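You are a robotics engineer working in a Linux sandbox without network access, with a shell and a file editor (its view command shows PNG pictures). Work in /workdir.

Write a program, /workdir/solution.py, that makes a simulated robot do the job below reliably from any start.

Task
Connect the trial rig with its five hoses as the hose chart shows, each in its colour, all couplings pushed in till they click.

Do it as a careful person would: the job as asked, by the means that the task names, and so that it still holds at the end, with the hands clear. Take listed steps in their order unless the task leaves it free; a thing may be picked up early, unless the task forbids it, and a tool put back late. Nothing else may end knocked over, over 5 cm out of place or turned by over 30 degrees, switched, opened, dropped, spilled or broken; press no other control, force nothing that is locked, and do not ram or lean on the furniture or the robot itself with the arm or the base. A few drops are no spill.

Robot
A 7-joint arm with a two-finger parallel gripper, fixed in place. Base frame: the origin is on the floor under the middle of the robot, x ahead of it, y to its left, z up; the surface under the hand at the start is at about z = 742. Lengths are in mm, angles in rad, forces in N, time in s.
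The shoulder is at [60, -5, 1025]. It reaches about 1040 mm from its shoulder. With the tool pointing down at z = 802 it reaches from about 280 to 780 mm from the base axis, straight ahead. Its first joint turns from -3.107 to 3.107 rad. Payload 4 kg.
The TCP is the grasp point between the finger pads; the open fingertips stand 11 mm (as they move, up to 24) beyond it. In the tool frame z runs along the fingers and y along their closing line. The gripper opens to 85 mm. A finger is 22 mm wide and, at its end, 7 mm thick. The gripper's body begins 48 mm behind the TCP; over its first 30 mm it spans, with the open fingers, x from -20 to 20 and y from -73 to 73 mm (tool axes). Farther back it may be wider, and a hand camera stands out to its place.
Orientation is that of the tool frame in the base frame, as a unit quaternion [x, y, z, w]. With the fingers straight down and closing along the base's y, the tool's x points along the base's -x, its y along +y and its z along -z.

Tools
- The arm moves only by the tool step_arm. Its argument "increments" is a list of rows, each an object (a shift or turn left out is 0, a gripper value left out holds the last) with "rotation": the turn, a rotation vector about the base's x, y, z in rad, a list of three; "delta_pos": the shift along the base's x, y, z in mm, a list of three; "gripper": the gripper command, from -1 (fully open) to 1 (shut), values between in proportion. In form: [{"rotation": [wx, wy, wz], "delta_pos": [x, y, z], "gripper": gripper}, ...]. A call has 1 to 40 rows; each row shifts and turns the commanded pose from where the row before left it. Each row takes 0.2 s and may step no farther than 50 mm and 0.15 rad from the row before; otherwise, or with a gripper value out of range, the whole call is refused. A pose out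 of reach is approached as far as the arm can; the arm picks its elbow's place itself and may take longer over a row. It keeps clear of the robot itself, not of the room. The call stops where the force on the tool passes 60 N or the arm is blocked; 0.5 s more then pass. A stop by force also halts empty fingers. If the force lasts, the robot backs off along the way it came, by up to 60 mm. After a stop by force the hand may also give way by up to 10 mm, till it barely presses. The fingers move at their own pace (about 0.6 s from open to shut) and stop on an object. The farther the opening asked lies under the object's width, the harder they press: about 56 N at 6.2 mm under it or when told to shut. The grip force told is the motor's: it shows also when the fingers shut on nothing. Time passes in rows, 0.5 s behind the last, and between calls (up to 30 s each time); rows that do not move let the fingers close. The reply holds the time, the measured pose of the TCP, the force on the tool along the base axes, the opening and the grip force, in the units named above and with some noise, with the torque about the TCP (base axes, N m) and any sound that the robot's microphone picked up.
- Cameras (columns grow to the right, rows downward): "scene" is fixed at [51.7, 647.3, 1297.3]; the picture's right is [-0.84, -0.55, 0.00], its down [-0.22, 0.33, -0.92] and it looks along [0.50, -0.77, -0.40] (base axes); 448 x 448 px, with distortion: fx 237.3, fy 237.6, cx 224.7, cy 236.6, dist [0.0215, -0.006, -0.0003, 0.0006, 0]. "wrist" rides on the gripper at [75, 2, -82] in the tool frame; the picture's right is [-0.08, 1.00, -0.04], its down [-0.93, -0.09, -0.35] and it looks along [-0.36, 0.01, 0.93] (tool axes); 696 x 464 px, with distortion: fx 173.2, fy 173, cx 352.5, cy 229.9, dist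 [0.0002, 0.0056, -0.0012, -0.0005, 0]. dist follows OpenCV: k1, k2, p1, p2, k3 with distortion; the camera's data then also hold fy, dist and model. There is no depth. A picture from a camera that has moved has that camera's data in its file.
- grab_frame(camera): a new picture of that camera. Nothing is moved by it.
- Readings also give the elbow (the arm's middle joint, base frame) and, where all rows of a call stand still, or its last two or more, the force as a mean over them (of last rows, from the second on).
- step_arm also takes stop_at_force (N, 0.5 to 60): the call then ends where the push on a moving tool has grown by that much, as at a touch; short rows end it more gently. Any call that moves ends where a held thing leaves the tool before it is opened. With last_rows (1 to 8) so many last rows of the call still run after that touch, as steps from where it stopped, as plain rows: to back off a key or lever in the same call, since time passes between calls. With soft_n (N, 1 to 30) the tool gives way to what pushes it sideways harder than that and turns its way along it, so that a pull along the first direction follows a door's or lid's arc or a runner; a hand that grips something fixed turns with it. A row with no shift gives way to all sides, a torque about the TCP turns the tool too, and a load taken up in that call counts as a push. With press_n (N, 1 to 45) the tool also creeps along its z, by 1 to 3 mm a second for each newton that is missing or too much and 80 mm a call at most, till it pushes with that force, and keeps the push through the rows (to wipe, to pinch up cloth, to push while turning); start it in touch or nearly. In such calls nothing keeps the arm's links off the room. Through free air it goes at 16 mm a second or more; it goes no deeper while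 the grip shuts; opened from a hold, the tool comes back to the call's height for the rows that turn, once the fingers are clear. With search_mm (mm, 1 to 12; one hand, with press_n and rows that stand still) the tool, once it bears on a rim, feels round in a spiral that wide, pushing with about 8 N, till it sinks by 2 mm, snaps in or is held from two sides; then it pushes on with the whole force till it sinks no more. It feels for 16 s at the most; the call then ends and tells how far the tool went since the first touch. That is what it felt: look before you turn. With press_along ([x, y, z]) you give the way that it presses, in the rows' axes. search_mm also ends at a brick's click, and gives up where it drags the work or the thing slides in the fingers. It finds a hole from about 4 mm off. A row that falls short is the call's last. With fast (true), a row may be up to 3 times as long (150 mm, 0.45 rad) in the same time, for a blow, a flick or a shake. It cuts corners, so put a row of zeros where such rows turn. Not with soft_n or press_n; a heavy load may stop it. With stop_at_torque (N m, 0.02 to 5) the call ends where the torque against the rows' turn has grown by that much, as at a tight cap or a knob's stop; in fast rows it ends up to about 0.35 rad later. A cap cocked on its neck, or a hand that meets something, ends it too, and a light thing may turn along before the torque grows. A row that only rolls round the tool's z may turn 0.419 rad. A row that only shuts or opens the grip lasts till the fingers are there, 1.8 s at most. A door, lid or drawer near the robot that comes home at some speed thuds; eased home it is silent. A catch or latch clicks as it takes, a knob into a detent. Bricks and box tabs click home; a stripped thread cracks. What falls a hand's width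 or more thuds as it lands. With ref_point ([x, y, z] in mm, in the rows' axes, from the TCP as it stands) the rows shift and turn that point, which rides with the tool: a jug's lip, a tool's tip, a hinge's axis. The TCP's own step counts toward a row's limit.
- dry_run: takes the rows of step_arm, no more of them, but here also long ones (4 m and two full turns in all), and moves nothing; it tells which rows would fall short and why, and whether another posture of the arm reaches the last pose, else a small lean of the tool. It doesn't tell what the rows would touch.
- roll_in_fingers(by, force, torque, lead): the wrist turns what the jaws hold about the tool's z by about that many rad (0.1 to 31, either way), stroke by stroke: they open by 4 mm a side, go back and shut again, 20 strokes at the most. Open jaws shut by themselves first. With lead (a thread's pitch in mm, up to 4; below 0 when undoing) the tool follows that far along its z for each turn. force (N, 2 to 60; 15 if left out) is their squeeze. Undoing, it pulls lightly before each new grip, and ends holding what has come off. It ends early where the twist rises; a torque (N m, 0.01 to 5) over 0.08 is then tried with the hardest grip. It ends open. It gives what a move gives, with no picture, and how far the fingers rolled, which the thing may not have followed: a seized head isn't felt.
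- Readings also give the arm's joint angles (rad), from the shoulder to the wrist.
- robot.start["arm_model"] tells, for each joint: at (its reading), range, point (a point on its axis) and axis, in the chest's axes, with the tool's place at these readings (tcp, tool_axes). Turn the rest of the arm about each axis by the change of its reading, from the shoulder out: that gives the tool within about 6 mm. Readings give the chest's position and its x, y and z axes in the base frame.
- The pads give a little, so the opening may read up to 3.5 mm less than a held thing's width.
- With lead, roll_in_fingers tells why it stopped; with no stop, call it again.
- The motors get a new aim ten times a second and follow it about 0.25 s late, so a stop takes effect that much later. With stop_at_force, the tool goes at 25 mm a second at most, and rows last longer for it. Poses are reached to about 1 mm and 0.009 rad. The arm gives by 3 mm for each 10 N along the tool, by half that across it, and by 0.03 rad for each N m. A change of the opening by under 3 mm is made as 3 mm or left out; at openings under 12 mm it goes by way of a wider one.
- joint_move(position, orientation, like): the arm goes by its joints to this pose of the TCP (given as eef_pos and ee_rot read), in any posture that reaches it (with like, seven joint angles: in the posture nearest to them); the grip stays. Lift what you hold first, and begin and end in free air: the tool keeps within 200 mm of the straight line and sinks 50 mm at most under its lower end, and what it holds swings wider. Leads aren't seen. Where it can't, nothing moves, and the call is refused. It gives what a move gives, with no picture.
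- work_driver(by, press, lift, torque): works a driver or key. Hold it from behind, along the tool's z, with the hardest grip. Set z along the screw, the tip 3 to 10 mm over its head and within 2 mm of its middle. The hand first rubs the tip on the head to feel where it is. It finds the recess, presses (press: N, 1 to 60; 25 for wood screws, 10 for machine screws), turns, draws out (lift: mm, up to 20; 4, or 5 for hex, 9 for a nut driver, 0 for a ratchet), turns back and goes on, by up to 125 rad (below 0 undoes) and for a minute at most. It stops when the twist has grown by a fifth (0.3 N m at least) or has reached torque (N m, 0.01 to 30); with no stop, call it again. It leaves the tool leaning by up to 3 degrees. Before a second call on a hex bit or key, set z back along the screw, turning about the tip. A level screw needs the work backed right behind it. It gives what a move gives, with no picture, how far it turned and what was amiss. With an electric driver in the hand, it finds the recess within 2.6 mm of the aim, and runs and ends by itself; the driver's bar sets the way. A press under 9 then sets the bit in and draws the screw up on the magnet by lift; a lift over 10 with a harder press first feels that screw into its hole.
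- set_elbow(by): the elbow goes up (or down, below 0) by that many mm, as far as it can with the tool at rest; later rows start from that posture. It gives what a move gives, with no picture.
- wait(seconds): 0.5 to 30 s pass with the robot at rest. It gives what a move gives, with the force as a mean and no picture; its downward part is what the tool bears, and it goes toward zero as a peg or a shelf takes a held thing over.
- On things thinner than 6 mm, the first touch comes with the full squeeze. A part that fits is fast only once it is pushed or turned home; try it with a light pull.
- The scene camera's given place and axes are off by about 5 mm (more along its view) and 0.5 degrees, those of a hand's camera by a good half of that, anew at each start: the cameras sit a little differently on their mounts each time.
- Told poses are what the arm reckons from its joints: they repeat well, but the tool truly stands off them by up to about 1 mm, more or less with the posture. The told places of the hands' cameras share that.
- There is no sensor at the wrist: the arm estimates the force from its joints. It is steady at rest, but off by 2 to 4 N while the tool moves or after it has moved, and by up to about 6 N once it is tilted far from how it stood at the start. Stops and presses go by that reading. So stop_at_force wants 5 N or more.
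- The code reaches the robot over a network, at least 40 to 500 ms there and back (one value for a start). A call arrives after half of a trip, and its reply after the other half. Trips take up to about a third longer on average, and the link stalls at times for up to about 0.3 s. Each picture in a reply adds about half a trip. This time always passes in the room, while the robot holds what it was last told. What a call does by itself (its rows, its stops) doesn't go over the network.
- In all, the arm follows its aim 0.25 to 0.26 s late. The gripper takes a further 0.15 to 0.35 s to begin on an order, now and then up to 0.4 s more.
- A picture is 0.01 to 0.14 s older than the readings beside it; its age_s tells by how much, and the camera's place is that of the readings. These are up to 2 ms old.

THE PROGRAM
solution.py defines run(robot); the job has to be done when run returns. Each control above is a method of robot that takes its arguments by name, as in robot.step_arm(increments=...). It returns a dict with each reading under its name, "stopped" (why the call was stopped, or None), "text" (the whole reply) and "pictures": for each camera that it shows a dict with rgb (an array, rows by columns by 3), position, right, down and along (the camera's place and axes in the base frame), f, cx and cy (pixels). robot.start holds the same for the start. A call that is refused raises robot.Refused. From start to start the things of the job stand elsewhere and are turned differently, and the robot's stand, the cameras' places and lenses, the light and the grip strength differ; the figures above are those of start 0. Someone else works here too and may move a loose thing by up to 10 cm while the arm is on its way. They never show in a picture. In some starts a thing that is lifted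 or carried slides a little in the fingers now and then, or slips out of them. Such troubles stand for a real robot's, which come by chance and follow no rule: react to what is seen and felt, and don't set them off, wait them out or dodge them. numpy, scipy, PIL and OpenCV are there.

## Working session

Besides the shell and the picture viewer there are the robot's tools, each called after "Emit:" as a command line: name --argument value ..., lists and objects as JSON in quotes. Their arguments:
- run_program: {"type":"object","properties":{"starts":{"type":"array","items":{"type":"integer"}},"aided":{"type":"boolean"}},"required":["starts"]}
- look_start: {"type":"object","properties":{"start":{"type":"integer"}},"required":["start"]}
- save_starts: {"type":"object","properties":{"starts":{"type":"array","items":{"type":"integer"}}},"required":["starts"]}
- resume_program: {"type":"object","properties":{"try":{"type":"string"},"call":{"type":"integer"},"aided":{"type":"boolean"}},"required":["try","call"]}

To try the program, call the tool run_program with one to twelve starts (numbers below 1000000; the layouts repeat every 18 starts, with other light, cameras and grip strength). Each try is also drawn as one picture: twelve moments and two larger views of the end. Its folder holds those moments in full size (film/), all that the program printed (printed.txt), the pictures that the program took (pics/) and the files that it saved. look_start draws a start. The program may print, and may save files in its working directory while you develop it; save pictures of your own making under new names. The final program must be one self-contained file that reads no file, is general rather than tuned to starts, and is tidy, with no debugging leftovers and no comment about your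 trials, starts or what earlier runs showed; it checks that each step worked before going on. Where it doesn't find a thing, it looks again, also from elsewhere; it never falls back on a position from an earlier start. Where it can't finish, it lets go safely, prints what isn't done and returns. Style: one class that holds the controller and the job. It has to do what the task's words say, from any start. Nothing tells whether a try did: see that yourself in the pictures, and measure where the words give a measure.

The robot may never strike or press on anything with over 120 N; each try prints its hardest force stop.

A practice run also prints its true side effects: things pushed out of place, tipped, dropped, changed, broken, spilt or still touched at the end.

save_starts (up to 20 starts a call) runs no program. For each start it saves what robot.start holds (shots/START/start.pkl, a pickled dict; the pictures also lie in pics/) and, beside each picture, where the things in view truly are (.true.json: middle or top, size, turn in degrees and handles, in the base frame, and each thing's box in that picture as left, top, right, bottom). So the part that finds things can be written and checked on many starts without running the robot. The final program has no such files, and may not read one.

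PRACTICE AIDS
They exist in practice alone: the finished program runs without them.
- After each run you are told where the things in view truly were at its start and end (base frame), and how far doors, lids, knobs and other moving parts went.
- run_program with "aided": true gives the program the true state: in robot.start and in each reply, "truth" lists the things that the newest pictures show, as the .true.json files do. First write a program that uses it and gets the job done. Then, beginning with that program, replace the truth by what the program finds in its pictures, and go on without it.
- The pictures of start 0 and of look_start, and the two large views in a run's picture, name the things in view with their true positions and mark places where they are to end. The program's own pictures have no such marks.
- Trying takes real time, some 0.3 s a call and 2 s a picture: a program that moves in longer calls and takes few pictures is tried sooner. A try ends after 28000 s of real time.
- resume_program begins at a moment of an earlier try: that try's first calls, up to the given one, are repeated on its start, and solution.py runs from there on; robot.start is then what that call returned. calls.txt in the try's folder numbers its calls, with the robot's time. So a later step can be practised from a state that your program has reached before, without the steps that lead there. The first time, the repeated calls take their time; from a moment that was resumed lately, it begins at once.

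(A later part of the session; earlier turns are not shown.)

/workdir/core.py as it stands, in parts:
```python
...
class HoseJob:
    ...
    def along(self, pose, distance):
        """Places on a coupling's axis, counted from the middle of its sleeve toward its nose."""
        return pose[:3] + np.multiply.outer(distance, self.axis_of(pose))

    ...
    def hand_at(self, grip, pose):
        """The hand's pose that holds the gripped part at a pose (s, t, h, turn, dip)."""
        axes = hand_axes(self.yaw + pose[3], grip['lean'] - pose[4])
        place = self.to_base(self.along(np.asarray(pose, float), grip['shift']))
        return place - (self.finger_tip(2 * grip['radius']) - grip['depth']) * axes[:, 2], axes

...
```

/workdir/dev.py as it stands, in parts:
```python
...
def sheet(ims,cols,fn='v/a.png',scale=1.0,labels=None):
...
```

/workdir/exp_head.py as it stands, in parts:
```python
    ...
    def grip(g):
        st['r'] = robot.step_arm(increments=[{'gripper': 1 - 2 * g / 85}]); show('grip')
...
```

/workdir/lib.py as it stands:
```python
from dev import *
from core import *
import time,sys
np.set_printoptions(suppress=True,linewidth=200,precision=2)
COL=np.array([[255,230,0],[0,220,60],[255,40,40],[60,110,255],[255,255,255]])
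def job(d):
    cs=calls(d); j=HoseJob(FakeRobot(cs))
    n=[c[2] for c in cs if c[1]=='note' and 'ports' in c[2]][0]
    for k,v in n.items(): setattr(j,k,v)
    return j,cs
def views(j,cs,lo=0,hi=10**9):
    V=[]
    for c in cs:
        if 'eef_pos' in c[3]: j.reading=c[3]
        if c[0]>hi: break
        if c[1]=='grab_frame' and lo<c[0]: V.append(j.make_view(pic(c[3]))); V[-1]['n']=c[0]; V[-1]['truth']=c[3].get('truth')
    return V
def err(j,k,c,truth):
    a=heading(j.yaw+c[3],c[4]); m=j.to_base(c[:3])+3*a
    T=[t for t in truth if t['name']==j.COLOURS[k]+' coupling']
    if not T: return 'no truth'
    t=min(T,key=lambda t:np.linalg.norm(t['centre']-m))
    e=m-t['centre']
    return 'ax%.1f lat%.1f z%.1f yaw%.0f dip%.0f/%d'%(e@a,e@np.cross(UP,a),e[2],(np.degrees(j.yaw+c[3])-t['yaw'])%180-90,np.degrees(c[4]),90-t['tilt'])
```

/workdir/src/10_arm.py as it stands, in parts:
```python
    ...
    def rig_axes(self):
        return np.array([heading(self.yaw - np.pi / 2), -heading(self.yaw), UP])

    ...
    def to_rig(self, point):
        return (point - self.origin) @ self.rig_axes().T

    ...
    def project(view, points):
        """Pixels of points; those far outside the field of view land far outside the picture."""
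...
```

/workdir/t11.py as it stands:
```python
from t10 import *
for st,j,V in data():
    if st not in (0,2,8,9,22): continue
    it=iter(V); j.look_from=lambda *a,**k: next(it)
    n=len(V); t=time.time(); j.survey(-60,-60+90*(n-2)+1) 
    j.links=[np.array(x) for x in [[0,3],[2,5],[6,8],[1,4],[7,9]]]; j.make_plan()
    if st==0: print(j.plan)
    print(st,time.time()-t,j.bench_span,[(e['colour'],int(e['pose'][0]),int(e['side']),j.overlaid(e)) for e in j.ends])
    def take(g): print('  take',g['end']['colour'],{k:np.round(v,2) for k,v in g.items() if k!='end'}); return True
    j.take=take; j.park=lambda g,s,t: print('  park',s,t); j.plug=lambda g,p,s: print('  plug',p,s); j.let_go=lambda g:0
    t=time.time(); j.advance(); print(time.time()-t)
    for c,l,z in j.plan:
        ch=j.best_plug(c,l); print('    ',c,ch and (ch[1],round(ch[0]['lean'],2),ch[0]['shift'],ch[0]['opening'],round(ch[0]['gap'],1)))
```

```bash
cd /workdir && sed -i 's/np.round(v,2)/np.round(1.0*v,2)/' t11.py && python3 t11.py 2>&1 | sed 's/np.float64//g; s/np.int64//g' | tail -n +3 | cut -c1-330; wc -l core.py src/*
```

```text
  take 1 {'pose': array([177.14, 128.75,   8.27,   0.07,   0.04]), 'shift': (-3.0), 'radius': (8.1), 'behind': (0.0), 'backward': (0.0), 'lean': (0.24), 'depth': (6.34), 'opening': (30.2), 'gap': (20.0), 'true': (1.0), 'cost': (0.04)}
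  park 730.0 70
0.5177030563354492
     3 ((4), (0.23), -3, 30.2, (15.6))
     1 ((5), (0.23), -3, 30.2, (20.0))
     0 ((0), (0.42), -3, 30.2, (19.4))
     2 ((6), (0.3), -3, 30.2, (16.5))
     4 ((9), (0.23), -3, 30.2, (20.0))
2 11.243752479553223 [-260. 1056.] [(0, 134, -1, {}), (0, 61, 1, {}), (1, 235, 1, {}), (1, 299, -1, {}), (2, 318, -1, {1: (15.938461538461539)}), (2, 263, 1, {1: (16.184615384615384)}), (3, 497, 1, {4: (14.830769230769231)}), (3, 518, -1, {4: (17.53846153846154)}), (4, 624, -1, {3: (14.830769230769231)}), (4, 573, 1, {3: (17.415
  take 0 {'pose': array([ 61.18, 221.96,   8.52,   0.22,  -0.06]), 'shift': (-3.0), 'radius': (8.1), 'behind': (0.0), 'backward': (0.0), 'lean': (0.24), 'depth': (5.34), 'opening': (30.2), 'gap': (15.93), 'true': (1.0), 'cost': (0.03)}
  park -35.0 70
0.9297239780426025
     3 None
     1 None
     0 ((0), (0.24), -3, 30.2, (15.9))
     2 ((8), (0.29), -3, 30.2, (19.5))
     4 ((9), (0.28), -3, 30.2, (17.5))
8 11.043161153793335 [-260. 1056.] [(0, 43, 1, {}), (0, 89, -1, {}), (1, 214, 1, {1: (18.892307692307693)}), (1, 184, -1, {}), (2, 358, -1, {}), (2, 299, 1, {}), (3, 473, 1, {4: (13.846153846153847)}), (3, 515, -1, {4: (18.4)}), (4, 624, -1, {3: (16.923076923076923)}), (4, 590, 1, {3: (15.446153846153846)})]
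  take 0 {'pose': array([89.57, 84.8 ,  7.51,  0.24, -0.02]), 'shift': (-3.0), 'radius': (8.1), 'behind': (0.0), 'backward': (0.0), 'lean': (0.28), 'depth': (5.08), 'opening': (30.2), 'gap': (11.61), 'true': (1.0), 'cost': (0.14)}
  park 50.0 70
0.7001967430114746
     3 ((1), (0.28), -3, 30.2, (19.6))
     1 None
     0 ((0), (0.3), -3, 30.2, (11.9))
     2 ((6), (0.26), -3, 30.2, (18.6))
     4 ((9), (0.29), -3, 26.2, (2.3))
9 10.486682415008545 [-260. 1056.] [(0, 58, -1, {}), (0, 31, 1, {}), (1, 225, -1, {}), (1, 170, 1, {}), (2, 289, 1, {}), (2, 373, -1, {}), (3, 467, 1, {}), (3, 444, -1, {3: (19.138461538461538)}), (4, 545, 1, {}), (4, 600, -1, {})]
  take 2 {'pose': array([289.42, 145.03,   8.12,   0.1 ,  -0.03]), 'shift': (-3.0), 'radius': (8.1), 'behind': (0.0), 'backward': (0.0), 'lean': (0.27), 'depth': (5.08), 'opening': (30.2), 'gap': (19.89), 'true': (1.0), 'cost': (0.11)}
  park 665.0 70
0.4844696521759033
     3 None
     1 ((5), (0.28), -3, 30.2, (19.6))
     0 ((0), (0.59), -9, 22.2, (0.2))
     2 ((6), (0.27), -3, 30.2, (19.9))
     4 ((9), (0.28), -3, 30.2, (19.6))
22 8.28867483139038 [-260.  780.] [(0, 89, -1, {}), (0, 14, 1, {}), (1, 234, -1, {}), (1, 139, 1, {}), (2, 318, 1, {}), (2, 378, -1, {}), (3, 475, -1, {4: (18.666666666666668)}), (3, 415, 1, {4: (13.454545454545453)}), (4, 569, 1, {}), (4, 586, -1, {})]
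  take 0 {'pose': array([ 89.18, 149.59,   9.43,  -0.99,   0.05]), 'shift': (-3.0), 'radius': (8.1), 'behind': (0.0), 'backward': (0.0), 'lean': (0.25), 'depth': (7.54), 'opening': (30.2), 'gap': (19.93), 'true': (1.0), 'cost': (0.01)}
  park 50.0 70
0.4787111282348633
     3 ((4), (0.3), -3, 30.2, (12.3))
     1 ((5), (0.37), -3, 30.2, (18.7))
     0 ((0), (0.29), -3, 30.2, (16.0))
     2 ((6), (0.22), -3, 30.2, (20.0))
     4 ((9), (0.24), -3, 30.2, (15.9))
   935 core.py
    41 src/00_head.py
   156 src/10_arm.py
   133 src/20_rig.py
    47 src/30_chart.py
   248 src/40_see.py
    69 src/50_grip.py
   107 src/60_hand.py
   134 src/70_plan.py
  1870 total
```

Emit:
run_program --starts '[0,2,9]' --aided true

```text
start 0: the program ran to its end; ended at 1813 s after 1017 calls; force stops 0; side effects: none; picture: runs/010_start0/film.png
truly, at the start (base frame, mm): yellow hose middle [729.0, 117.0, 746.0]; yellow coupling middle [836.0, 87.0, 751.0], turned -125.0 degrees; yellow coupling middle [750.0, 5.0, 751.0], turned -151.0 degrees; green hose middle [551.0, 29.0, 746.0]; green coupling middle [651.0, -14.0, 751.0], turned -129.0 degrees; green coupling middle [570.0, -76.0, 751.0], turned -150.0 degrees; red hose middle [520.0, -142.0, 746.0]; red coupling middle [622.0, -145.0, 751.0], turned -109.0 degrees; red coupling middle [602.0, -202.0, 751.0], turned -109.0 degrees; blue hose middle [420.0, -209.0, 746.0]; blue coupling middle [526.0, -229.0, 751.0], turned -119.0 degrees; blue coupling middle [475.0, -296.0, 751.0], turned -123.0 degrees; white hose middle [317.0, -339.0, 746.0]; white coupling middle [420.0, -356.0, 751.0], turned -117.0 degrees; white coupling middle [367.0, -437.0, 751.0], turned -146.0 degrees
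truly, at the end (base frame, mm): yellow hose middle [220.0, -408.0, 746.0]; green hose middle [611.0, -68.0, 758.0]; green coupling middle [718.0, -73.0, 751.0], turned -109.0 degrees; green coupling middle [668.0, -160.0, 782.0], turned -134.0 degrees; blue hose middle [420.0, -209.0, 746.0]; blue coupling middle [526.0, -229.0, 751.0], turned -119.0 degrees; blue coupling middle [475.0, -296.0, 751.0], turned -123.0 degrees; white hose middle [317.0, -339.0, 746.0]; white coupling middle [420.0, -356.0, 751.0], turned -117.0 degrees; white coupling middle [367.0, -437.0, 751.0], turned -146.0 degrees
Not done: the green hose is not connected at both ends.
Not done: the blue hose is not connected at both ends.
Not done: the yellow hose is not connected at both ends.
Not done: the red hose is not connected at both ends.
Not done: the white hose is not connected at both ends.
clicked 0 parked 2 misses 0 wall 1401

start 2: the program ran to its end; ended at 1590 s after 1024 calls; force stops 0; side effects: none; picture: runs/010_start2/film.png
truly, at the start (base frame, mm): yellow hose middle [366.0, 317.0, 733.0]; yellow coupling middle [456.0, 358.0, 744.0], turned -83.0 degrees; yellow coupling middle [466.0, 281.0, 744.0], turned -104.0 degrees; green hose middle [399.0, 171.0, 741.0]; green coupling middle [500.0, 177.0, 744.0], turned -105.0 degrees; green coupling middle [484.0, 114.0, 744.0], turned -107.0 degrees; red hose middle [502.0, 157.0, 739.0]; red coupling middle [601.0, 137.0, 744.0], turned -119.0 degrees; red coupling middle [573.0, 84.0, 744.0], turned -119.0 degrees; blue hose middle [477.0, -94.0, 745.0]; blue coupling middle [572.0, -95.0, 744.0], turned -113.0 degrees; blue coupling middle [567.0, -115.0, 744.0], turned -77.0 degrees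; white hose middle [422.0, -148.0, 743.0]; white coupling middle [519.0, -167.0, 745.0], turned -117.0 degrees; white coupling middle [495.0, -214.0, 744.0], turned -103.0 degrees
truly, at the end (base frame, mm): yellow hose middle [511.0, 433.0, 739.0]; yellow coupling middle [617.0, 442.0, 744.0], turned -101.0 degrees; yellow coupling middle [579.0, 350.0, 744.0], turned -132.0 degrees; green hose middle [437.0, -346.0, 742.0]; red hose middle [417.0, -449.0, 739.0]; blue hose middle [552.0, 278.0, 757.0]; blue coupling middle [638.0, 224.0, 744.0], turned 81.0 degrees; blue coupling middle [654.0, 303.0, 775.0], turned 83.0 degrees; white hose middle [471.0, -27.0, 740.0]; white coupling middle [570.0, -16.0, 744.0], turned -100.0 degrees
Not done: the blue hose is not connected at both ends.
Not done: the green hose is not connected at both ends.
Not done: the yellow hose is not connected at both ends.
Not done: the red hose is not connected at both ends.
Not done: the white hose is not connected at both ends.
clicked 0 parked 9 misses 0 wall 1358

start 9: the program ran to its end; ended at 1455 s after 1008 calls; force stops 0; side effects: none; picture: runs/010_start9/film.png
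truly, at the start (base frame, mm): yellow hose middle [349.0, 542.0, 743.0]; yellow coupling middle [446.0, 546.0, 748.0], turned -102.0 degrees; yellow coupling middle [442.0, 519.0, 748.0], turned -91.0 degrees; green hose middle [320.0, 408.0, 743.0]; green coupling middle [421.0, 404.0, 748.0], turned -110.0 degrees; green coupling middle [401.0, 347.0, 748.0], turned -110.0 degrees; red hose middle [298.0, 234.0, 743.0]; red coupling middle [393.0, 283.0, 748.0], turned -80.0 degrees; red coupling middle [396.0, 199.0, 748.0], turned -90.0 degrees; blue hose middle [307.0, 93.0, 749.0]; blue coupling middle [392.0, 129.0, 750.0], turned 125.0 degrees; blue coupling middle [398.0, 104.0, 748.0], turned 83.0 degrees; white hose middle [382.0, -10.0, 743.0]; white coupling middle [472.0, 33.0, 748.0], turned -83.0 degrees; white coupling middle [484.0, -22.0, 748.0], turned -80.0 degrees
truly, at the end (base frame, mm): yellow hose middle [401.0, 552.0, 755.0]; yellow coupling middle [499.0, 583.0, 778.0], turned -86.0 degrees; yellow coupling middle [495.0, 517.0, 748.0], turned -93.0 degrees; green hose middle [430.0, 394.0, 766.0]; green coupling middle [511.0, 489.0, 778.0], turned -84.0 degrees; green coupling middle [524.0, 313.0, 778.0], turned -87.0 degrees; red hose middle [397.0, -118.0, 743.0]; blue hose middle [437.0, 334.0, 777.0]; blue coupling middle [530.0, 241.0, 778.0], turned 93.0 degrees; blue coupling middle [515.0, 437.0, 778.0], turned 95.0 degrees; white hose middle [382.0, -10.0, 743.0]; white coupling middle [472.0, 33.0, 748.0], turned -83.0 degrees; white coupling middle [484.0, -22.0, 748.0], turned -80.0 degrees
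Not done: the yellow hose is not connected at both ends.
Not done: the red hose is not connected at both ends.
Not done: the white hose is not connected at both ends.
clicked 4 parked 4 misses 1 wall 1344
```

```bash
cd /workdir && for s in 0 2 9; do head -$((s==0?11:26)) runs/010_start$s/log.txt | cut -c1-170; echo; done
cat > sh.py <<'EOF'
from lib import *
d=sys.argv[1]; lo,hi=int(sys.argv[2]),int(sys.argv[3])
j,cs=job('runs/'+d)
for n,name,kw,r,st in cs:
    if lo<=n<=hi and name!='note':
        if 'eef_pos' in r:
            R=Rotation.from_quat(r['ee_rot']).as_matrix(); A=j.rig_axes()
            e=Rotation.from_matrix(R@np.diag([-1,1,-1])).as_euler('ZXY')
            ex={k:v for k,v in r.items() if k not in ['stopped','text','time_s','eef_pos','ee_rot','wrist_force','ft_torque','opening','gripper_force','joint angles','elbow',"joints allow a turn about the tool's z of",'chest position','chest axes','truth','pictures','mean force']}
            print(n,'/'.join(x for x in st[-3:] if x not in('step','move')),len(kw.get('increments',[])),np.round(j.to_rig(np.array(r['eef_pos'])+19*R[:,2]),1),np.round([e[0]-j.yaw,-e[2],e[1]],2),'F',np.round(A@r['wrist_force']),'o',r['opening'],(r['stopped'] or '')[:50],ex or '')
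        else: print(n,name)
EOF
```

```text
[29 t61] plan [('green', [1, 4]), ('blue', [2, 5]), ('yellow', [0, 3]), ('red', [6, 8]), ('white', [7, 9])] f 173.2
[61 t123] take yellow [-24.  65.   8.] [ 0.15 -0.19] shi -3.0 beh 0.0 lea 0.1 ope 30.2 gap 19.1 wid 16.3 F55 ok
[65 t144]   park 730 70 ok
[101 t214] take red [293.  60.   8.] [0.42 0.03] shi -3.0 beh 0.0 lea 0.2 ope 30.2 gap 18.9 wid 16.3 F55 ok
[105 t234]   park 850 70 ok
[143 t306] take green [276. 145.   9.] [-0.29 -0.01] shi -3.0 beh 0.0 lea 0.2 ope 30.2 gap 20.0 wid 16.3 F55 ok
[158 t336]   plug 4 FAIL None
[196 t406] take green [271.  16.  39.] [ 0.01 -0.08] shi -3.0 beh 0.0 lea 0.2 ope 30.2 gap 20.0 wid 16.3 F55 ok
[207 t420]   plug 4 FAIL None
[233 t460] survey: not whole ['red']
[263 t512] survey: not whole ['red']

[27 t48] plan [('blue', [1, 4]), ('green', [2, 5]), ('yellow', [0, 3]), ('red', [6, 8]), ('white', [7, 9])] f 218.0
[59 t102] take yellow [135. 203.  10.] [-0.14 -0.01] shi -3.0 beh 0.0 lea 0.3 ope 30.2 gap 19.8 wid 16.5 F52 ok
[63 t116]   park 50 70 ok
[95 t166] take yellow [49. 71. 10.] [ 0.09 -0.02] shi -3.0 beh 0.0 lea 0.3 ope 30.2 gap 19.8 wid 15.9 F52 ok
[99 t179]   park 50 70 ok
[133 t229] take yellow [-41. 112.   9.] [ 0.65 -0.04] shi -3.0 beh 0.0 lea 0.3 ope 30.2 gap 18.0 wid 15.9 F52 ok
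[137 t242]   park -40 70 ok
[171 t292] take yellow [-41.  70.   9.] [-0.02  0.02] shi -3.0 beh 0.0 lea 0.3 ope 30.2 gap 17.4 wid 15.9 F52 ok
[175 t305]   park -41 70 ok
[209 t356] take green [288. 223.   7.] [-0.14 -0.02] shi 0.0 beh 57.5 lea 0.3 ope 20.0 gap 6.5 wid 4.8 F52 ok
[213 t374]   park 759 70 ok
[249 t435] take red [264.  53.   8.] [-0.39 -0.01] shi -3.0 beh 0.0 lea 0.2 ope 30.2 gap 18.8 wid 15.9 F52 ok
[253 t453]   park 841 70 ok
[291 t518] take white [624. 121.  10.] [-0.11 -0.  ] shi -3.0 beh 0.0 lea 0.2 ope 30.2 gap 17.0 wid 15.9 F52 ok
[295 t531]   park 671 70 ok
[333 t591] take white [671.  76.  10.] [ 0.2  -0.03] shi -3.0 beh 0.0 lea 0.3 ope 30.2 gap 15.5 wid 15.9 F52 ok
[337 t606]   park 480 70 ok
[375 t669] take blue [593. 174.  12.] [-0.9  0.1] shi 11.0 beh 0.0 lea 0.2 ope 22.2 gap 2.3 wid 15.9 F53 ok
[379 t683]   park 595 70 ok
[417 t745] take blue [594.  71.   8.] [-0.09 -0.  ] shi -3.0 beh 0.0 lea 0.2 ope 30.2 gap 19.8 wid 16.5 F52 ok
[432 t775]   plug 1 FAIL None
[472 t831] take blue [93. 18. 38.] [ 0.01 -0.06] shi -3.0 beh 0.0 lea 0.3 ope 30.2 gap 13.9 wid 16.5 F53 ok
[483 t841]   plug 1 FAIL None
[521 t899] take blue [93. 18. 38.] [ 0.01 -0.11] shi -3.0 beh 0.0 lea 0.3 ope 30.2 gap 14.1 wid 15.9 F52 ok
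[532 t909]   plug 1 FAIL None
[570 t964] take blue [93. 19. 38.] [-0.01 -0.13] shi -3.0 beh 0.0 lea 0.3 ope 30.2 gap 15.3 wid 15.9 F52 ok

[28 t45] plan [('green', [1, 4]), ('blue', [2, 5]), ('yellow', [0, 3]), ('red', [6, 8]), ('white', [7, 9])] f 199.5
[60 t94] take red [290. 145.   8.] [ 0.11 -0.01] shi -3.0 beh 0.0 lea 0.2 ope 30.2 gap 15.8 wid 16.4 F74 ok
[64 t111]   park 665 70 ok
[98 t161] take green [226. 133.   8.] [-0.42 -0.01] shi -3.0 beh 0.0 lea 0.3 ope 30.2 gap 20.0 wid 16.4 F74 ok
[114 t191]   plug 4 ok
[148 t237] take green [179.  34.   8.] [ 0.37 -0.04] shi -3.0 beh 0.0 lea 0.3 ope 30.2 gap 19.6 wid 16.4 F74 ok
[163 t262]   plug 1 FAIL None
[197 t308] take green [192.  21.   7.] [ 0.17 -0.05] shi -3.0 beh 0.0 lea 0.3 ope 30.2 gap 16.1 wid 16.4 F74 ok
[212 t331]   plug 1 FAIL None
[246 t380] take green [95. 17. 39.] [ 0.07 -0.02] shi -3.0 beh 0.0 lea 0.3 ope 30.2 gap 20.0 wid 16.4 F74 ok
[256 t388]   plug 1 ok
[290 t437] take blue [456. 224.  14.] [-0.36  0.09] shi 0.0 beh 70.9 lea 0.3 ope 20.0 gap 3.5 wid 3.9 F74 ok
[294 t450]   park 415 70 ok
[328 t498] take blue [416. 136.  16.] [0.02 0.11] shi 0.0 beh 68.0 lea 0.2 ope 20.0 gap 5.0 wid 4.4 F75 ok
[332 t511]   park 410 70 ok
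[366 t562] take blue [432.  61.   7.] [ 0.35 -0.09] shi -3.0 beh 0.0 lea 0.2 ope 26.2 gap 2.4 wid 16.4 F74 ok
[383 t605]   plug 5 FAIL None
[417 t654] take blue [343.  16.  40.] [ 0.01 -0.02] shi -3.0 beh 0.0 lea 0.3 ope 30.2 gap 18.8 wid 16.4 F75 ok
[428 t663]   plug 5 FAIL None
[462 t713] take blue [343.  15.  39.] [0.01 0.01] shi -3.0 beh 0.0 lea 0.3 ope 30.2 gap 17.9 wid 16.1 F74 ok
[472 t721]   plug 5 ok
[506 t769] take blue [291.  72.  13.] [0.06 0.12] shi 0.0 beh 47.1 lea 0.3 ope 20.0 gap 2.5 wid 4.4 F74 ok
[510 t782]   park 418 80 ok
[544 t834] take blue [370.  41.  41.] [-0.74 -0.01] shi -3.0 beh 0.0 lea 0.2 ope 26.2 gap -1.2 wid 16.4 F74 ok
[561 t872]   plug 2 FAIL None
[595 t918] take blue [148.  19.  37.] [ 0.09 -0.13] shi -3.0 beh 0.0 lea 0.3 ope 30.2 gap 16.7 wid 16.4 F74 ok
```

```bash
cd /workdir && python3 sh.py 010_start0 138 160; python3 sh.py 010_start9 102 114;  python3 sh.py 010_start9 152 163; python3 sh.py 010_start9 247 256
```

```text
138 take 4 [269.8 165.4 104.2] [-0.3  0.2 -0. ] F [-1. -1. -0.] o 30.0  
139 take 2 [272.5 156.   55. ] [-0.3  0.2 -0. ] F [-1.  0.  0.] o 30.0  
140 take 8 [274.1 149.9  21.6] [-0.3  0.2  0. ] F [-2. -1.  1.] o 30.0  
141 take 6 [275.2 146.5   6.4] [-0.3  0.2 -0. ] F [-2.  0.  2.] o 30.0  
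142 take/set_opening 1 [275.2 146.4   6.8] [-0.3  0.2  0. ] F [-2.  0.  2.] o 16.3  
143 grab_frame
144 carry 20 [275.5 132.2 308.9] [-0.29  0.2   0.  ] F [-1. -1. -3.] o 16.3  
145 carry 4 [270.6  57.8 308.3] [0.  0.2 0. ] F [-1.  1. -1.] o 16.3  
146 carry 17 [270.7  57.7  76.5] [-0.   0.2  0. ] F [-0. -0.  1.] o 16.3  
147 carry 10 [271.   36.8  37.7] [-0.   0.2  0. ] F [-1. -0.  2.] o 16.3  
148 plug/settle 1 [271.2  36.   36.4] [-0.   0.2  0. ] F [-1. -0.  2.] o 16.3  
149 grab_frame
150 push_home 14 [271.   23.6  37.1] [ 0.    0.19 -0.  ] F [-1.  7.  4.] o 16.3  
151 push_home 3 [271.   21.6  37.4] [ 0.    0.19 -0.  ] F [-0.  9.  4.] o 16.3  
152 push_home 3 [270.9  19.7  37.4] [ 0.    0.19 -0.  ] F [ 0. 11.  6.] o 16.3  
153 push_home 2 [270.9  19.8  37.4] [ 0.    0.19 -0.  ] F [ 1. 15.  7.] o 16.3  
154 push_home 2 [270.9  19.1  37.5] [ 0.    0.18 -0.  ] F [ 1. 17.  8.] o 16.3  
155 push_home 2 [270.9  18.9  37.4] [ 0.    0.18 -0.01] F [ 2. 20.  9.] o 16.3  
156 push_home 2 [271.   17.8  37.5] [ 0.    0.18 -0.01] F [ 2. 21.  9.] o 16.3  
157 grab_frame
158 push_home 1 [271.   17.8  37.1] [0.  0.2 0. ] F [-3.  3.  3.] o 16.3  
159 let_go/set_opening 1 [272.2  17.   36.2] [0.  0.2 0. ] F [-2.  0.  2.] o 26.8  
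160 let_go 5 [272.6  28.9 131.9] [0.  0.2 0. ] F [-0. -1. -1.] o 26.8  
102 carry 10 [270.2  36.2  40.6] [-0.    0.29 -0.  ] F [3. 1. 1.] o 16.4  
103 plug/settle 1 [271.1  37.3  38.2] [-0.    0.29 -0.  ] F [2. 1. 0.] o 16.4  
104 grab_frame
105 push_home 14 [271.3  29.8  37.4] [ 0.    0.28 -0.01] F [1. 2. 0.] o 16.4 stopped in row 14: the force on the tool changed b {'stopped in row 14': "the force on the tool changed by as much as was asked; the commanded pose now lies on the row's line, as far along as the tool got"}
106 grab_frame
107 plug/push_home 2 [272.3  22.3  40.3] [0.02 0.28 0.  ] F [2. 1. 0.] o 16.4 stopped in row 2: it sank and bears again, or is h {'the tool went since the first touch': [7.5, -1.7, 3.0], 'stopped in row 2': 'it sank and bears again, or is held from two sides; the commanded pose is now the measured one'}
108 push_home 5 [271.9  22.2  39.9] [-0.    0.29  0.  ] F [6. 8. 7.] o 16.4  
109 push_home 3 [272.   21.   40.2] [-0.    0.29 -0.  ] F [ 6. 13.  9.] o 16.4  
110 push_home 2 [271.9  20.7  40.2] [-0.    0.29 -0.  ] F [ 7. 15.  9.] o 16.4  
111 push_home 2 [271.9  20.3  40. ] [-0.    0.28 -0.  ] F [ 8. 18. 10.] o 16.4  
112 push_home 2 [271.7  15.9  39.5] [-0.    0.29 -0.  ] F [ 6. 14.  8.] o 16.4  {'heard': 'snap'}
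113 grab_frame
114 push_home 1 [271.7  15.9  39.3] [-0.    0.29  0.  ] F [4. 4. 4.] o 16.4  
152 carry 10 [94.2 36.1 36.8] [ 0.    0.26 -0.  ] F [4. 0. 3.] o 16.4  
153 plug/settle 1 [92.8 37.2 38.3] [ 0.    0.26 -0.  ] F [ 4. -1.  2.] o 16.4  
154 grab_frame
155 push_home 14 [92.8 25.8 38. ] [ 0.01  0.25 -0.  ] F [3. 5. 2.] o 16.4  
156 push_home 3 [92.9 25.7 38.1] [ 0.01  0.25 -0.  ] F [ 6. 10.  4.] o 16.4  
157 push_home 3 [92.9 25.8 38.3] [ 0.01  0.24 -0.01] F [ 8. 15.  6.] o 16.4  
158 push_home 2 [92.9 25.8 38.2] [ 0.01  0.24 -0.01] F [ 9. 18.  7.] o 16.4  
159 push_home 2 [90.5 26.1 36.1] [ 0.01  0.24 -0.  ] F [ 6. 19.  5.] o 16.4  
160 push_home 2 [90.6 26.1 36.1] [ 0.01  0.23 -0.  ] F [ 6. 21.  4.] o 16.4  
161 push_home 2 [90.3 26.1 36. ] [ 0.01  0.23 -0.  ] F [ 7. 24.  6.] o 16.4  
162 grab_frame
163 push_home 1 [93.  25.5 39.3] [0.   0.26 0.  ] F [ 3. -1.  1.] o 16.4  
247 plug/settle 1 [96.  19.  36.1] [ 0.06  0.3  -0.01] F [ 4.  1. -1.] o 16.4  
248 grab_frame
249 push_home 2 [94.3 19.3 36.4] [-0.    0.28 -0.  ] F [ 6.  0. -1.] o 16.4  
250 push_home 3 [94.3 19.3 36.4] [-0.    0.28 -0.01] F [7. 4. 0.] o 16.4  
251 push_home 3 [94.3 19.2 36.5] [-0.    0.27 -0.01] F [9. 9. 2.] o 16.4  
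252 push_home 2 [94.4 18.8 36.5] [ 0.    0.27 -0.01] F [10. 11.  2.] o 16.4  
253 push_home 2 [94.3 18.3 36.5] [ 0.    0.27 -0.01] F [10. 13.  3.] o 16.4  
254 push_home 2 [94.3 14.6 36.6] [ 0.    0.27 -0.01] F [ 9. 10.  3.] o 16.4  {'heard': 'snap'}
255 grab_frame
256 push_home 1 [94.3 14.5 36.4] [-0.    0.28 -0.01] F [ 6.  1. -1.] o 16.4  
```

```bash
cd /workdir && cat > pv.py <<'EOF'
from lib import *
# usage: pv.py dir:n,n,n dir:n ... [size]
ims=[];lab=[]
for a in sys.argv[1:]:
    d,ns=a.split(':'); j,cs=job('runs/'+d)
    for n in map(int,ns.split(',')):
        v=views(j,cs,n-1,n)[0]; p,R=v['hand']
        c=j.project(v,p+17*R[:,2]); f=v['lens'][0,0]; k=640/f
        M=np.array([[-k,0,180+k*c[0]],[0,-k,180+k*c[1]]])
        ims.append(cv2.warpAffine(np.uint8(v['rgb']),M,(360,360),flags=cv2.INTER_CUBIC)); lab.append(d[4:]+':%d'%n)
sheet(ims,4,labels=lab)
EOF
python3 pv.py 010_start0:143,149,157,61 010_start9:98,104,106,113,148,154,162,248
cat > sv.py <<'EOF'
from lib import *
def draw(j,n,grip=None,lo=-160,hi=1000):
    im=np.full((340,hi-lo,3),50,np.uint8); o=np.array([lo,-20])
    cv2.line(im,(0,20),(2000,20),(110,110,110)); cv2.line(im,(0,285),(2000,285),(110,110,110))
    for k,s in enumerate(j.ports): cv2.circle(im,(int(s-lo),12),6,(0,255,0) if k in n['clicked'] else (160,120,0),-1)
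    B=np.vstack([np.c_[b,np.full(len(b),c)] for c,b in n['bodies'].items()])
    for b in B[np.argsort(B[:,2])]:
        cv2.circle(im,tuple((b[:2]-o).astype(int).tolist()),int(round(b[3])),(COL[int(b[4])]*np.clip(.55+b[2]/80,.3,1)).tolist(),-1)
    if grip is not None: cv2.circle(im,tuple((j.along(grip['pose'],grip['shift'])[:2]-o).astype(int).tolist()),18,(255,0,255),2)
    return im
if __name__=='__main__':
  ims=[];lab=[]
  for a in sys.argv[1:]:
    d,lo,hi=a.split(':'); j,cs=job('runs/'+d); N=[c for c in cs if c[1]=='note']
    for i,c in enumerate(N):
        if 'survey' in c[2] and int(lo)<=c[0]<=int(hi):
            ims.append(draw(j,c[2],N[i+1][2].get('grip') if i+1<len(N) else None)); lab.append(d[4:]+':%d'%c[0])
  sheet(ims,3,fn='v/b.png',scale=0.42,labels=lab)
EOF
python3 sv.py 010_start2:0:470 010_start9:0:900
```

```text
(no output)
```

View /workdir/v/a.png

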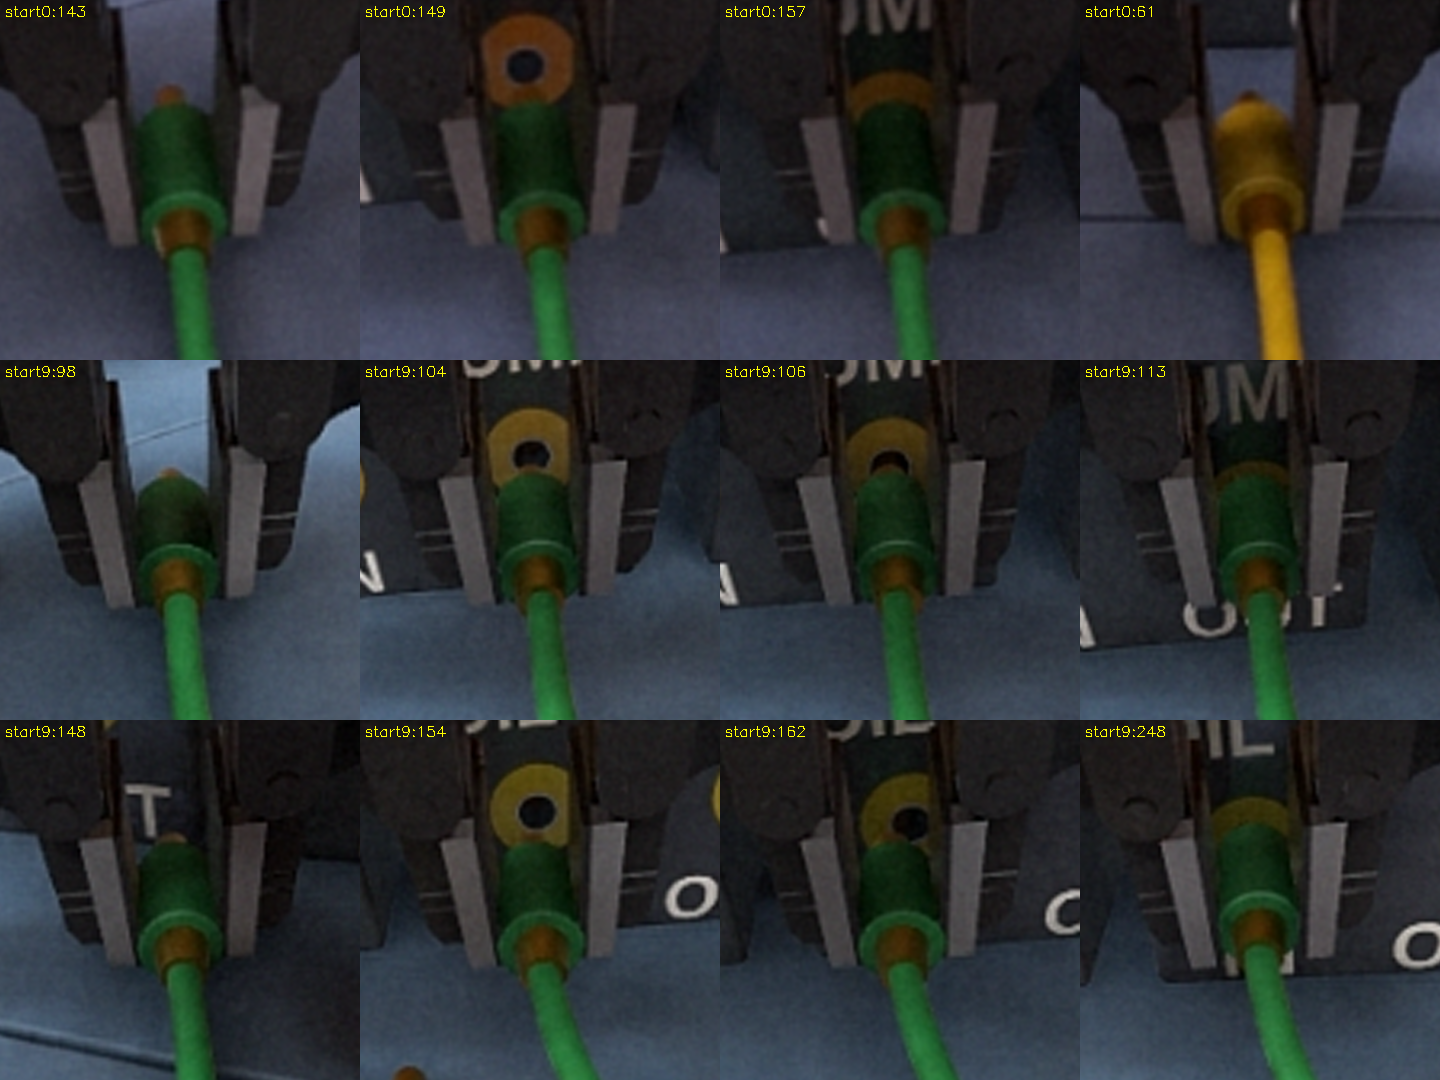

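View /workdir/v/b.png

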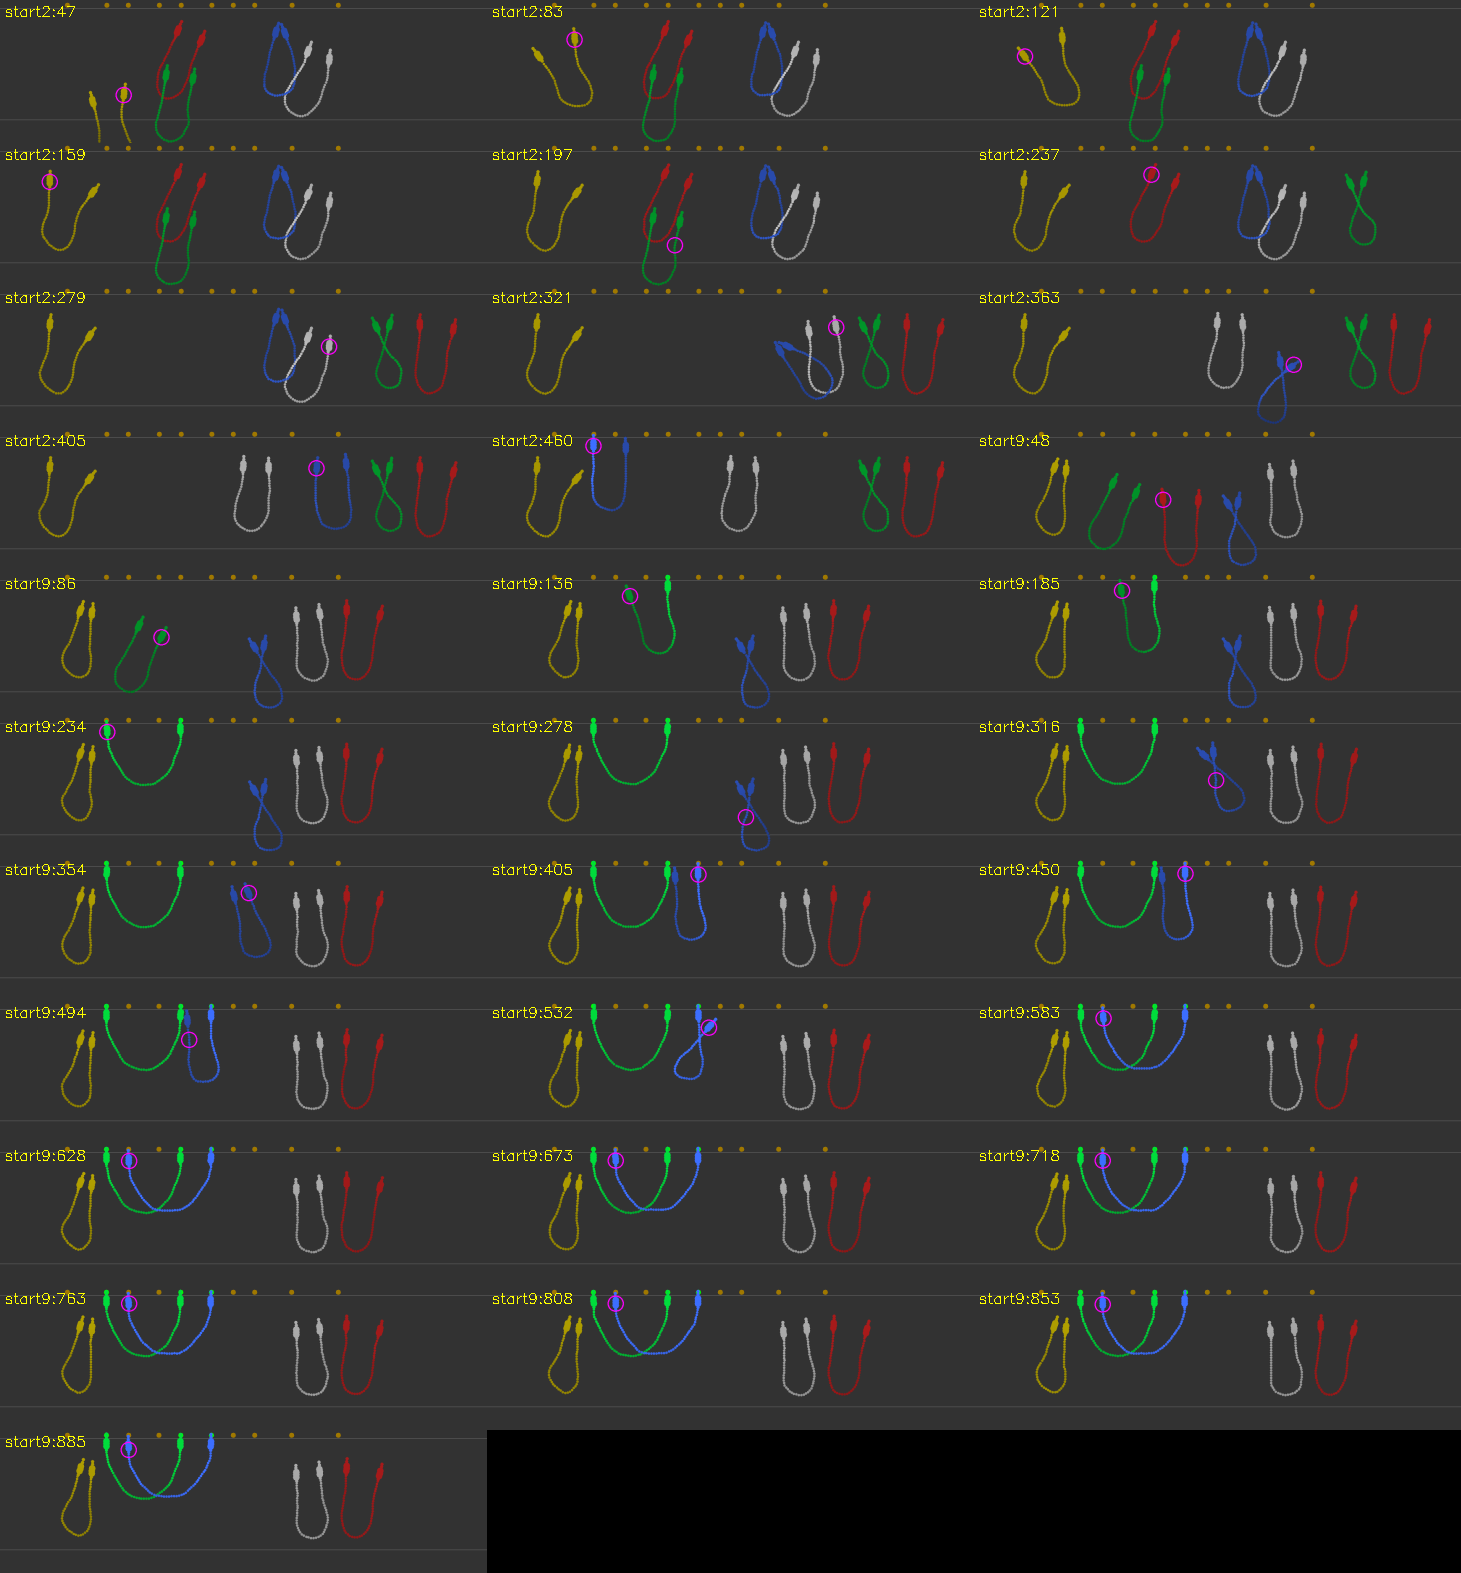

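```bash
cd /workdir && cat > ih.py <<'EOF'
from lib import *
def inhand(j,v,colour):
    p,R=v['hand']
    T=[t for t in (v['truth'] or []) if t['name']==j.COLOURS[colour]+' coupling']
    if not T: return None
    t=min(T,key=lambda t:np.linalg.norm(t['centre']-p))
    return t,(t['centre']-p)@R
if __name__=='__main__':
  for d in sys.argv[1:]:
    j,cs=job('runs/'+d); k=0
    for c in cs:
        if c[1]=='note' and 'plug' in c[2] and c[2]['grip']['end']['port'] is None:
            g=c[2]['grip']; out=[]
            for v in views(j,cs,c[2]['plug']-1,c[0]):
                r=inhand(j,v,g['end']['colour'])
                if r: out.append('%d %s tilt %s hp%.1f'%(v['n'],np.round(r[1],1),r[0].get('tilt'),np.degrees(np.arccos(-v['hand'][1][2,2]))))
                if r and not k: print(r[0]); k=1
            print(c[2]['port'],'lean %.1f'%np.degrees(g['lean']),' | '.join(out))
EOF
python3 ih.py 010_start9 010_start0 010_start2 | cut -c1-400
```

```text
{'name': 'green coupling', 'centre': [401.0, 349.0, 748.0], 'size': [16.0, 16.0, 46.0], 'yaw': -110.0, 'tilt': 90, 'foot_top_z': [739.0, 756.0]}
4 lean 16.8 98 [-6.4 -1.2 20.7] tilt 90 hp17.4 | 104 [-6.3 -1.  21.2] tilt 89 hp16.6 | 106 [-5.7 -1.4 21.2] tilt 89 hp16.3 | 113 [-6.1 -1.1 20.3] tilt 89 hp16.3
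1 lean 14.9 148 [-3.1 -1.3 19.6] tilt 90 hp17.4 | 154 [-2.6 -1.4 20.1] tilt 87 hp14.8 | 162 [-2.9 -0.9 19.8] tilt 86 hp13.4
1 lean 14.3 197 [-3.6 -1.2 19.7] tilt 90 hp17.2 | 203 [-4.4 -1.  20.6] tilt 87 hp14.3 | 211 [-4.1 -1.4 20.7] tilt 86 hp13.6
5 lean 12.1 366 [-3.8 -1.1 19.9] tilt 92 hp17.6 | 372 [-4.1 -1.1 19.9] tilt 87 hp12.2 | 374 [-3.9 -1.  19.4] tilt 87 hp12.1 | 382 [-3.5 -1.2 20. ] tilt 87 hp11.4
2 lean 11.0 544 [-6.8 -1.1 19.4] tilt 99 hp11.6 | 550 [-6.4 -0.8 19. ] tilt 99 hp11.4 | 552 [-6.3 -0.7 19.1] tilt 98 hp10.9 | 560 [-6.3 -1.  18.3] tilt 95 hp9.9
0 lean 32.9 941 [-9.8 -0.4 27.4] tilt 90 hp34.4 | 947 [-9.4 -0.9 27.5] tilt 89 hp32.8 | 949 [-9.1 -1.  27.4] tilt 88 hp32.4 | 957 [-9.4 -0.6 26.9] tilt 93 hp32.1
{'name': 'green coupling', 'centre': [571.0, -75.0, 751.0], 'size': [16.0, 16.0, 46.0], 'yaw': -151.0, 'tilt': 90, 'foot_top_z': [742.0, 759.0]}
4 lean 11.1 143 [-3.9  0.9 18.4] tilt 90 hp11.7 | 149 [-4.9  0.6 18.1] tilt 90 hp11.2 | 157 [-5.   1.2 18.2] tilt 89 hp10.3
{'name': 'blue coupling', 'centre': [547.0, -188.0, 744.0], 'size': [16.0, 16.0, 46.0], 'yaw': 79.0, 'tilt': 90, 'foot_top_z': [735.0, 752.0]}
1 lean 11.2 417 [-1.1  0.6 18.1] tilt 90 hp11.4 | 423 [-0.6  0.5 18.7] tilt 90 hp11.3 | 431 [-1.4 -0.4 18.6] tilt 89 hp10.5
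```

```bash
cd /workdir && cat > t12.py <<'EOF'
from lib import *
for d in ['010_start9','010_start0','010_start2']:
    j,cs=job('runs/'+d); print(d,j.origin,j.ports)
    for c in cs:
        if c[1]=='note' and 'plug' in c[2] and c[2]['grip']['end']['port'] is None:
            g=c[2]['grip']; P,A=j.hand_at(g,[j.ports[c[2]['port']],34,38.5,0,0])
            L=[x for x in cs if c[2]['plug']-3<x[0]<=c[0] and 'eef_pos' in x[3]]
            k=[i for i,x in enumerate(L) if 'settle' in x[4]][0]
            P0,A0=j.hand_at(g,g['pose'])
            e=lambda x,P,A:'%s %s'%(np.round(j.rig_axes()@(x[3]['eef_pos']-P),1),np.round(1000*j.rig_axes()@Rotation.from_matrix(Rotation.from_quat(x[3]['ee_rot']).as_matrix()@A.T).as_rotvec()))
            print('  grasp',e(L[1],P0,A0),' pre',e(L[k-1],P,A),'settled',e(L[k],P,A))
    N=[c[2] for c in cs if c[1]=='note' and 'survey' in c[2]]
    H=np.array([[e['colour'],*e['pose']] for n in N for e in n['ends'] if e['pose'][2]<12])
    print('  lying h',[np.round(np.percentile(H[H[:,0]==k,3],[10,50,90]),1) for k in range(5)])
    print('  dip',[np.round(np.percentile(H[H[:,0]==k,5],[10,50,90]),2) for k in range(5)])
    print('  plugged',[(e['port'],e['port'] in N[-1]['clicked'],np.round(e['pose']-[j.ports[e['port']],0,0,0,0],1)) for e in N[-1]['ends'] if e['port'] is not None])
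EOF
python3 t12.py | sed 's/array//g'
```

```text
010_start9 [512.59 585.72 739.09] [  0.    93.86 146.04 218.93 270.99 343.74 395.02 446.28 534.89 645.12]
  grasp [-1.5  0.3  1. ] [3. 2. 1.]  pre [-0.8 -0.8  2.3] [-4.  1. -2.] settled [ 0.1  0.3 -0.1] [-4.  3. -3.]
  grasp [-0.7 -1.5  1.1] [ 2. -3.  3.]  pre [ 0.4 -0.9 -1.4] [-3.  1.  4.] settled [-1.   0.2  0.1] [-1.  1.  4.]
  grasp [-1.4  0.5  1.1] [-1. -1.  3.]  pre [ 0.4 -0.2 -0.8] [-2.  6. -1.] settled [ 0.5 -0.   0.6] [-1.  4. -1.]
  grasp [0.9 0.9 1.1] [ 5. -4. -4.]  pre [ 1.7 -0.5 -1.8] [-1. -1.  4.] settled [-0.6 -0.3  0.2] [ 1. -1.  2.]
  grasp [-4.7 -2.6  5.5] [ 16. -14.  15.]  pre [-0.4 -1.4 -1.7] [6. 4. 3.] settled [-0.1  0.6  0.6] [6. 4. 3.]
  grasp [-2.2 -0.9  0.2] [ 0. -1. 11.]  pre [-1.7 -1.8  0.3] [-1. -3.  8.] settled [-0.5  0.4  0.2] [-1. -3.  8.]
  lying h [([ 9.5, 10.4, 10.8]), ([8.5, 8.8, 9.1]), ([6.6, 7.6, 8.5]), ([ 8.3,  9.4, 10.7]), ([7.9, 8.7, 9.2])]
  dip [([-0.09, -0.06, -0.01]), ([-0.03, -0.02, -0.01]), ([-0.02, -0.  ,  0.02]), ([-0.14, -0.08,  0.02]), ([-0.05, -0.03,  0.  ])]
  plugged [(0, False, ([-0.3, 16.8, 39.7, -0.1, -0.2])), (4, True, ([-1.8, 13.5, 40. ,  0. , -0.1])), (1, True, ([ 0.8, 14.1, 41.4, -0. , -0.1])), (5, True, ([-2.1, 13.7, 38.9, -0. , -0.1])), (2, True, ([-0. , 14.1, 40.6,  0. , -0. ]))]
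010_start0 [863.86  27.   742.76] [  0.    94.   146.28 218.74 271.02 343.39 394.64 446.09 534.63 644.14]
  grasp [-0.6 -1.1  0.4] [ 4.  1. -2.]  pre [-0.   0.3  1.4] [ 3. -1. -2.] settled [ 0.2 -0.5  0.1] [ 3. -1. -2.]
  lying h [([ 9.6,  9.9, 10.2]), ([8.5, 9. , 9.3]), ([8.4, 8.8, 9. ]), ([8.9, 9.1, 9.3]), ([10.3, 10.6, 10.9])]
  dip [([-0.  ,  0.03,  0.04]), ([-0.01,  0.01,  0.03]), ([0.01, 0.03, 0.06]), ([-0.  ,  0.01,  0.03]), ([-0.02,  0.  ,  0.02])]
  plugged [(4, False, ([-0.9, 17.3, 40.7,  0. , -0.1]))]
010_start2 [680.24 394.24 735.19] [  0.    94.11 145.92 219.26 271.03 344.38 395.22 446.02 535.22 645.27]
  grasp [ 0.1 -2.9  1.3] [-1. -1.  1.]  pre [-0.7 -2.6  0.6] [ 0. -4.  4.] settled [ 0.1 -0.8  0.4] [ 0. -4.  4.]
  lying h [([8.2, 8.7, 9.3]), ([ 8.6,  9.1, 10.2]), ([8. , 8.3, 8.5]), ([8.4, 8.9, 9.9]), ([ 9.5, 10.2, 10.8])]
  dip [([-0.04, -0.02,  0.  ]), ([0.  , 0.06, 0.11]), ([-0.03,  0.  ,  0.03]), ([-0.03,  0.  ,  0.05]), ([-0.04, -0.02,  0.02])]
  plugged [(1, False, ([-0.5, 17.2, 39.4, -0.1, -0.1]))]
```

```bash
cd /workdir && python3 sv.py 010_start0:80:270 && python3 - <<'EOF'
from lib import *
j,cs=job('runs/010_start0')
N=[c for c in cs if c[1]=='note' and 'survey' in c[2]]
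for c in N[2:7]:
    print(c[0],c[2]['survey'],[(e['pose'],e['whole']) for e in c[2]['ends'] if e['colour']==2])
V=views(j,cs,N[4][2]['survey'][0],N[4][0])
print([np.round(j.to_rig(v['at'])) for v in V])
print({tuple(np.round(j.to_rig(np.array(t['centre'])))) for v in V for t in v['truth'] if t['name']=='red coupling'})
V=sorted(V,key=lambda v:-j.to_rig(v['at'])[0])[:4]
sheet([np.uint8(v['rgb'][::-1,::-1]) for v in V],2)
EOF
```

```text
131 (107, -30, np.float64(909.5061325717297)) [(array([850.22,  71.99,   8.76,  -0.01,   0.01]), True), (array([935.89,  85.24,   8.79,  -0.3 ,   0.03]), True)]
184 (160, -30, np.float64(942.6063015312119)) [(array([850.13,  72.01,   9.04,  -0.04,   0.04]), True), (array([936.28,  85.07,   8.41,  -0.31,   0.04]), True)]
233 (209, -30, np.float64(943.2191955345995)) [(array([850.65,  72.25,   8.78,  -0.04,   0.04]), False)]
263 (233, -160.0, np.float64(1024.1371914668434)) [(array([850.42,  71.95,   8.62,  -0.03,   0.01]), False)]
312 (288, -30, np.float64(929.1997704774712)) [(array([850.28,  71.95,   8.83,  -0.02,   0.01]), True), (array([936.3 ,  84.85,   8.8 ,  -0.32,   0.05]), True)]
[array([-11., 270., 253.]), array([157., 263., 252.]), array([335., 265., 254.]), array([512., 264., 253.]), array([689., 265., 253.]), array([866., 265., 253.]), array([954., 114., 243.]), array([778., 114., 242.]), array([601., 114., 243.]), array([424., 114., 242.]), array([247., 114., 242.]), array([106., 149., 242.])]
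{(np.float64(938.0), np.float64(82.0), np.float64(8.0)), (np.float64(851.0), np.float64(69.0), np.float64(8.0))}
```

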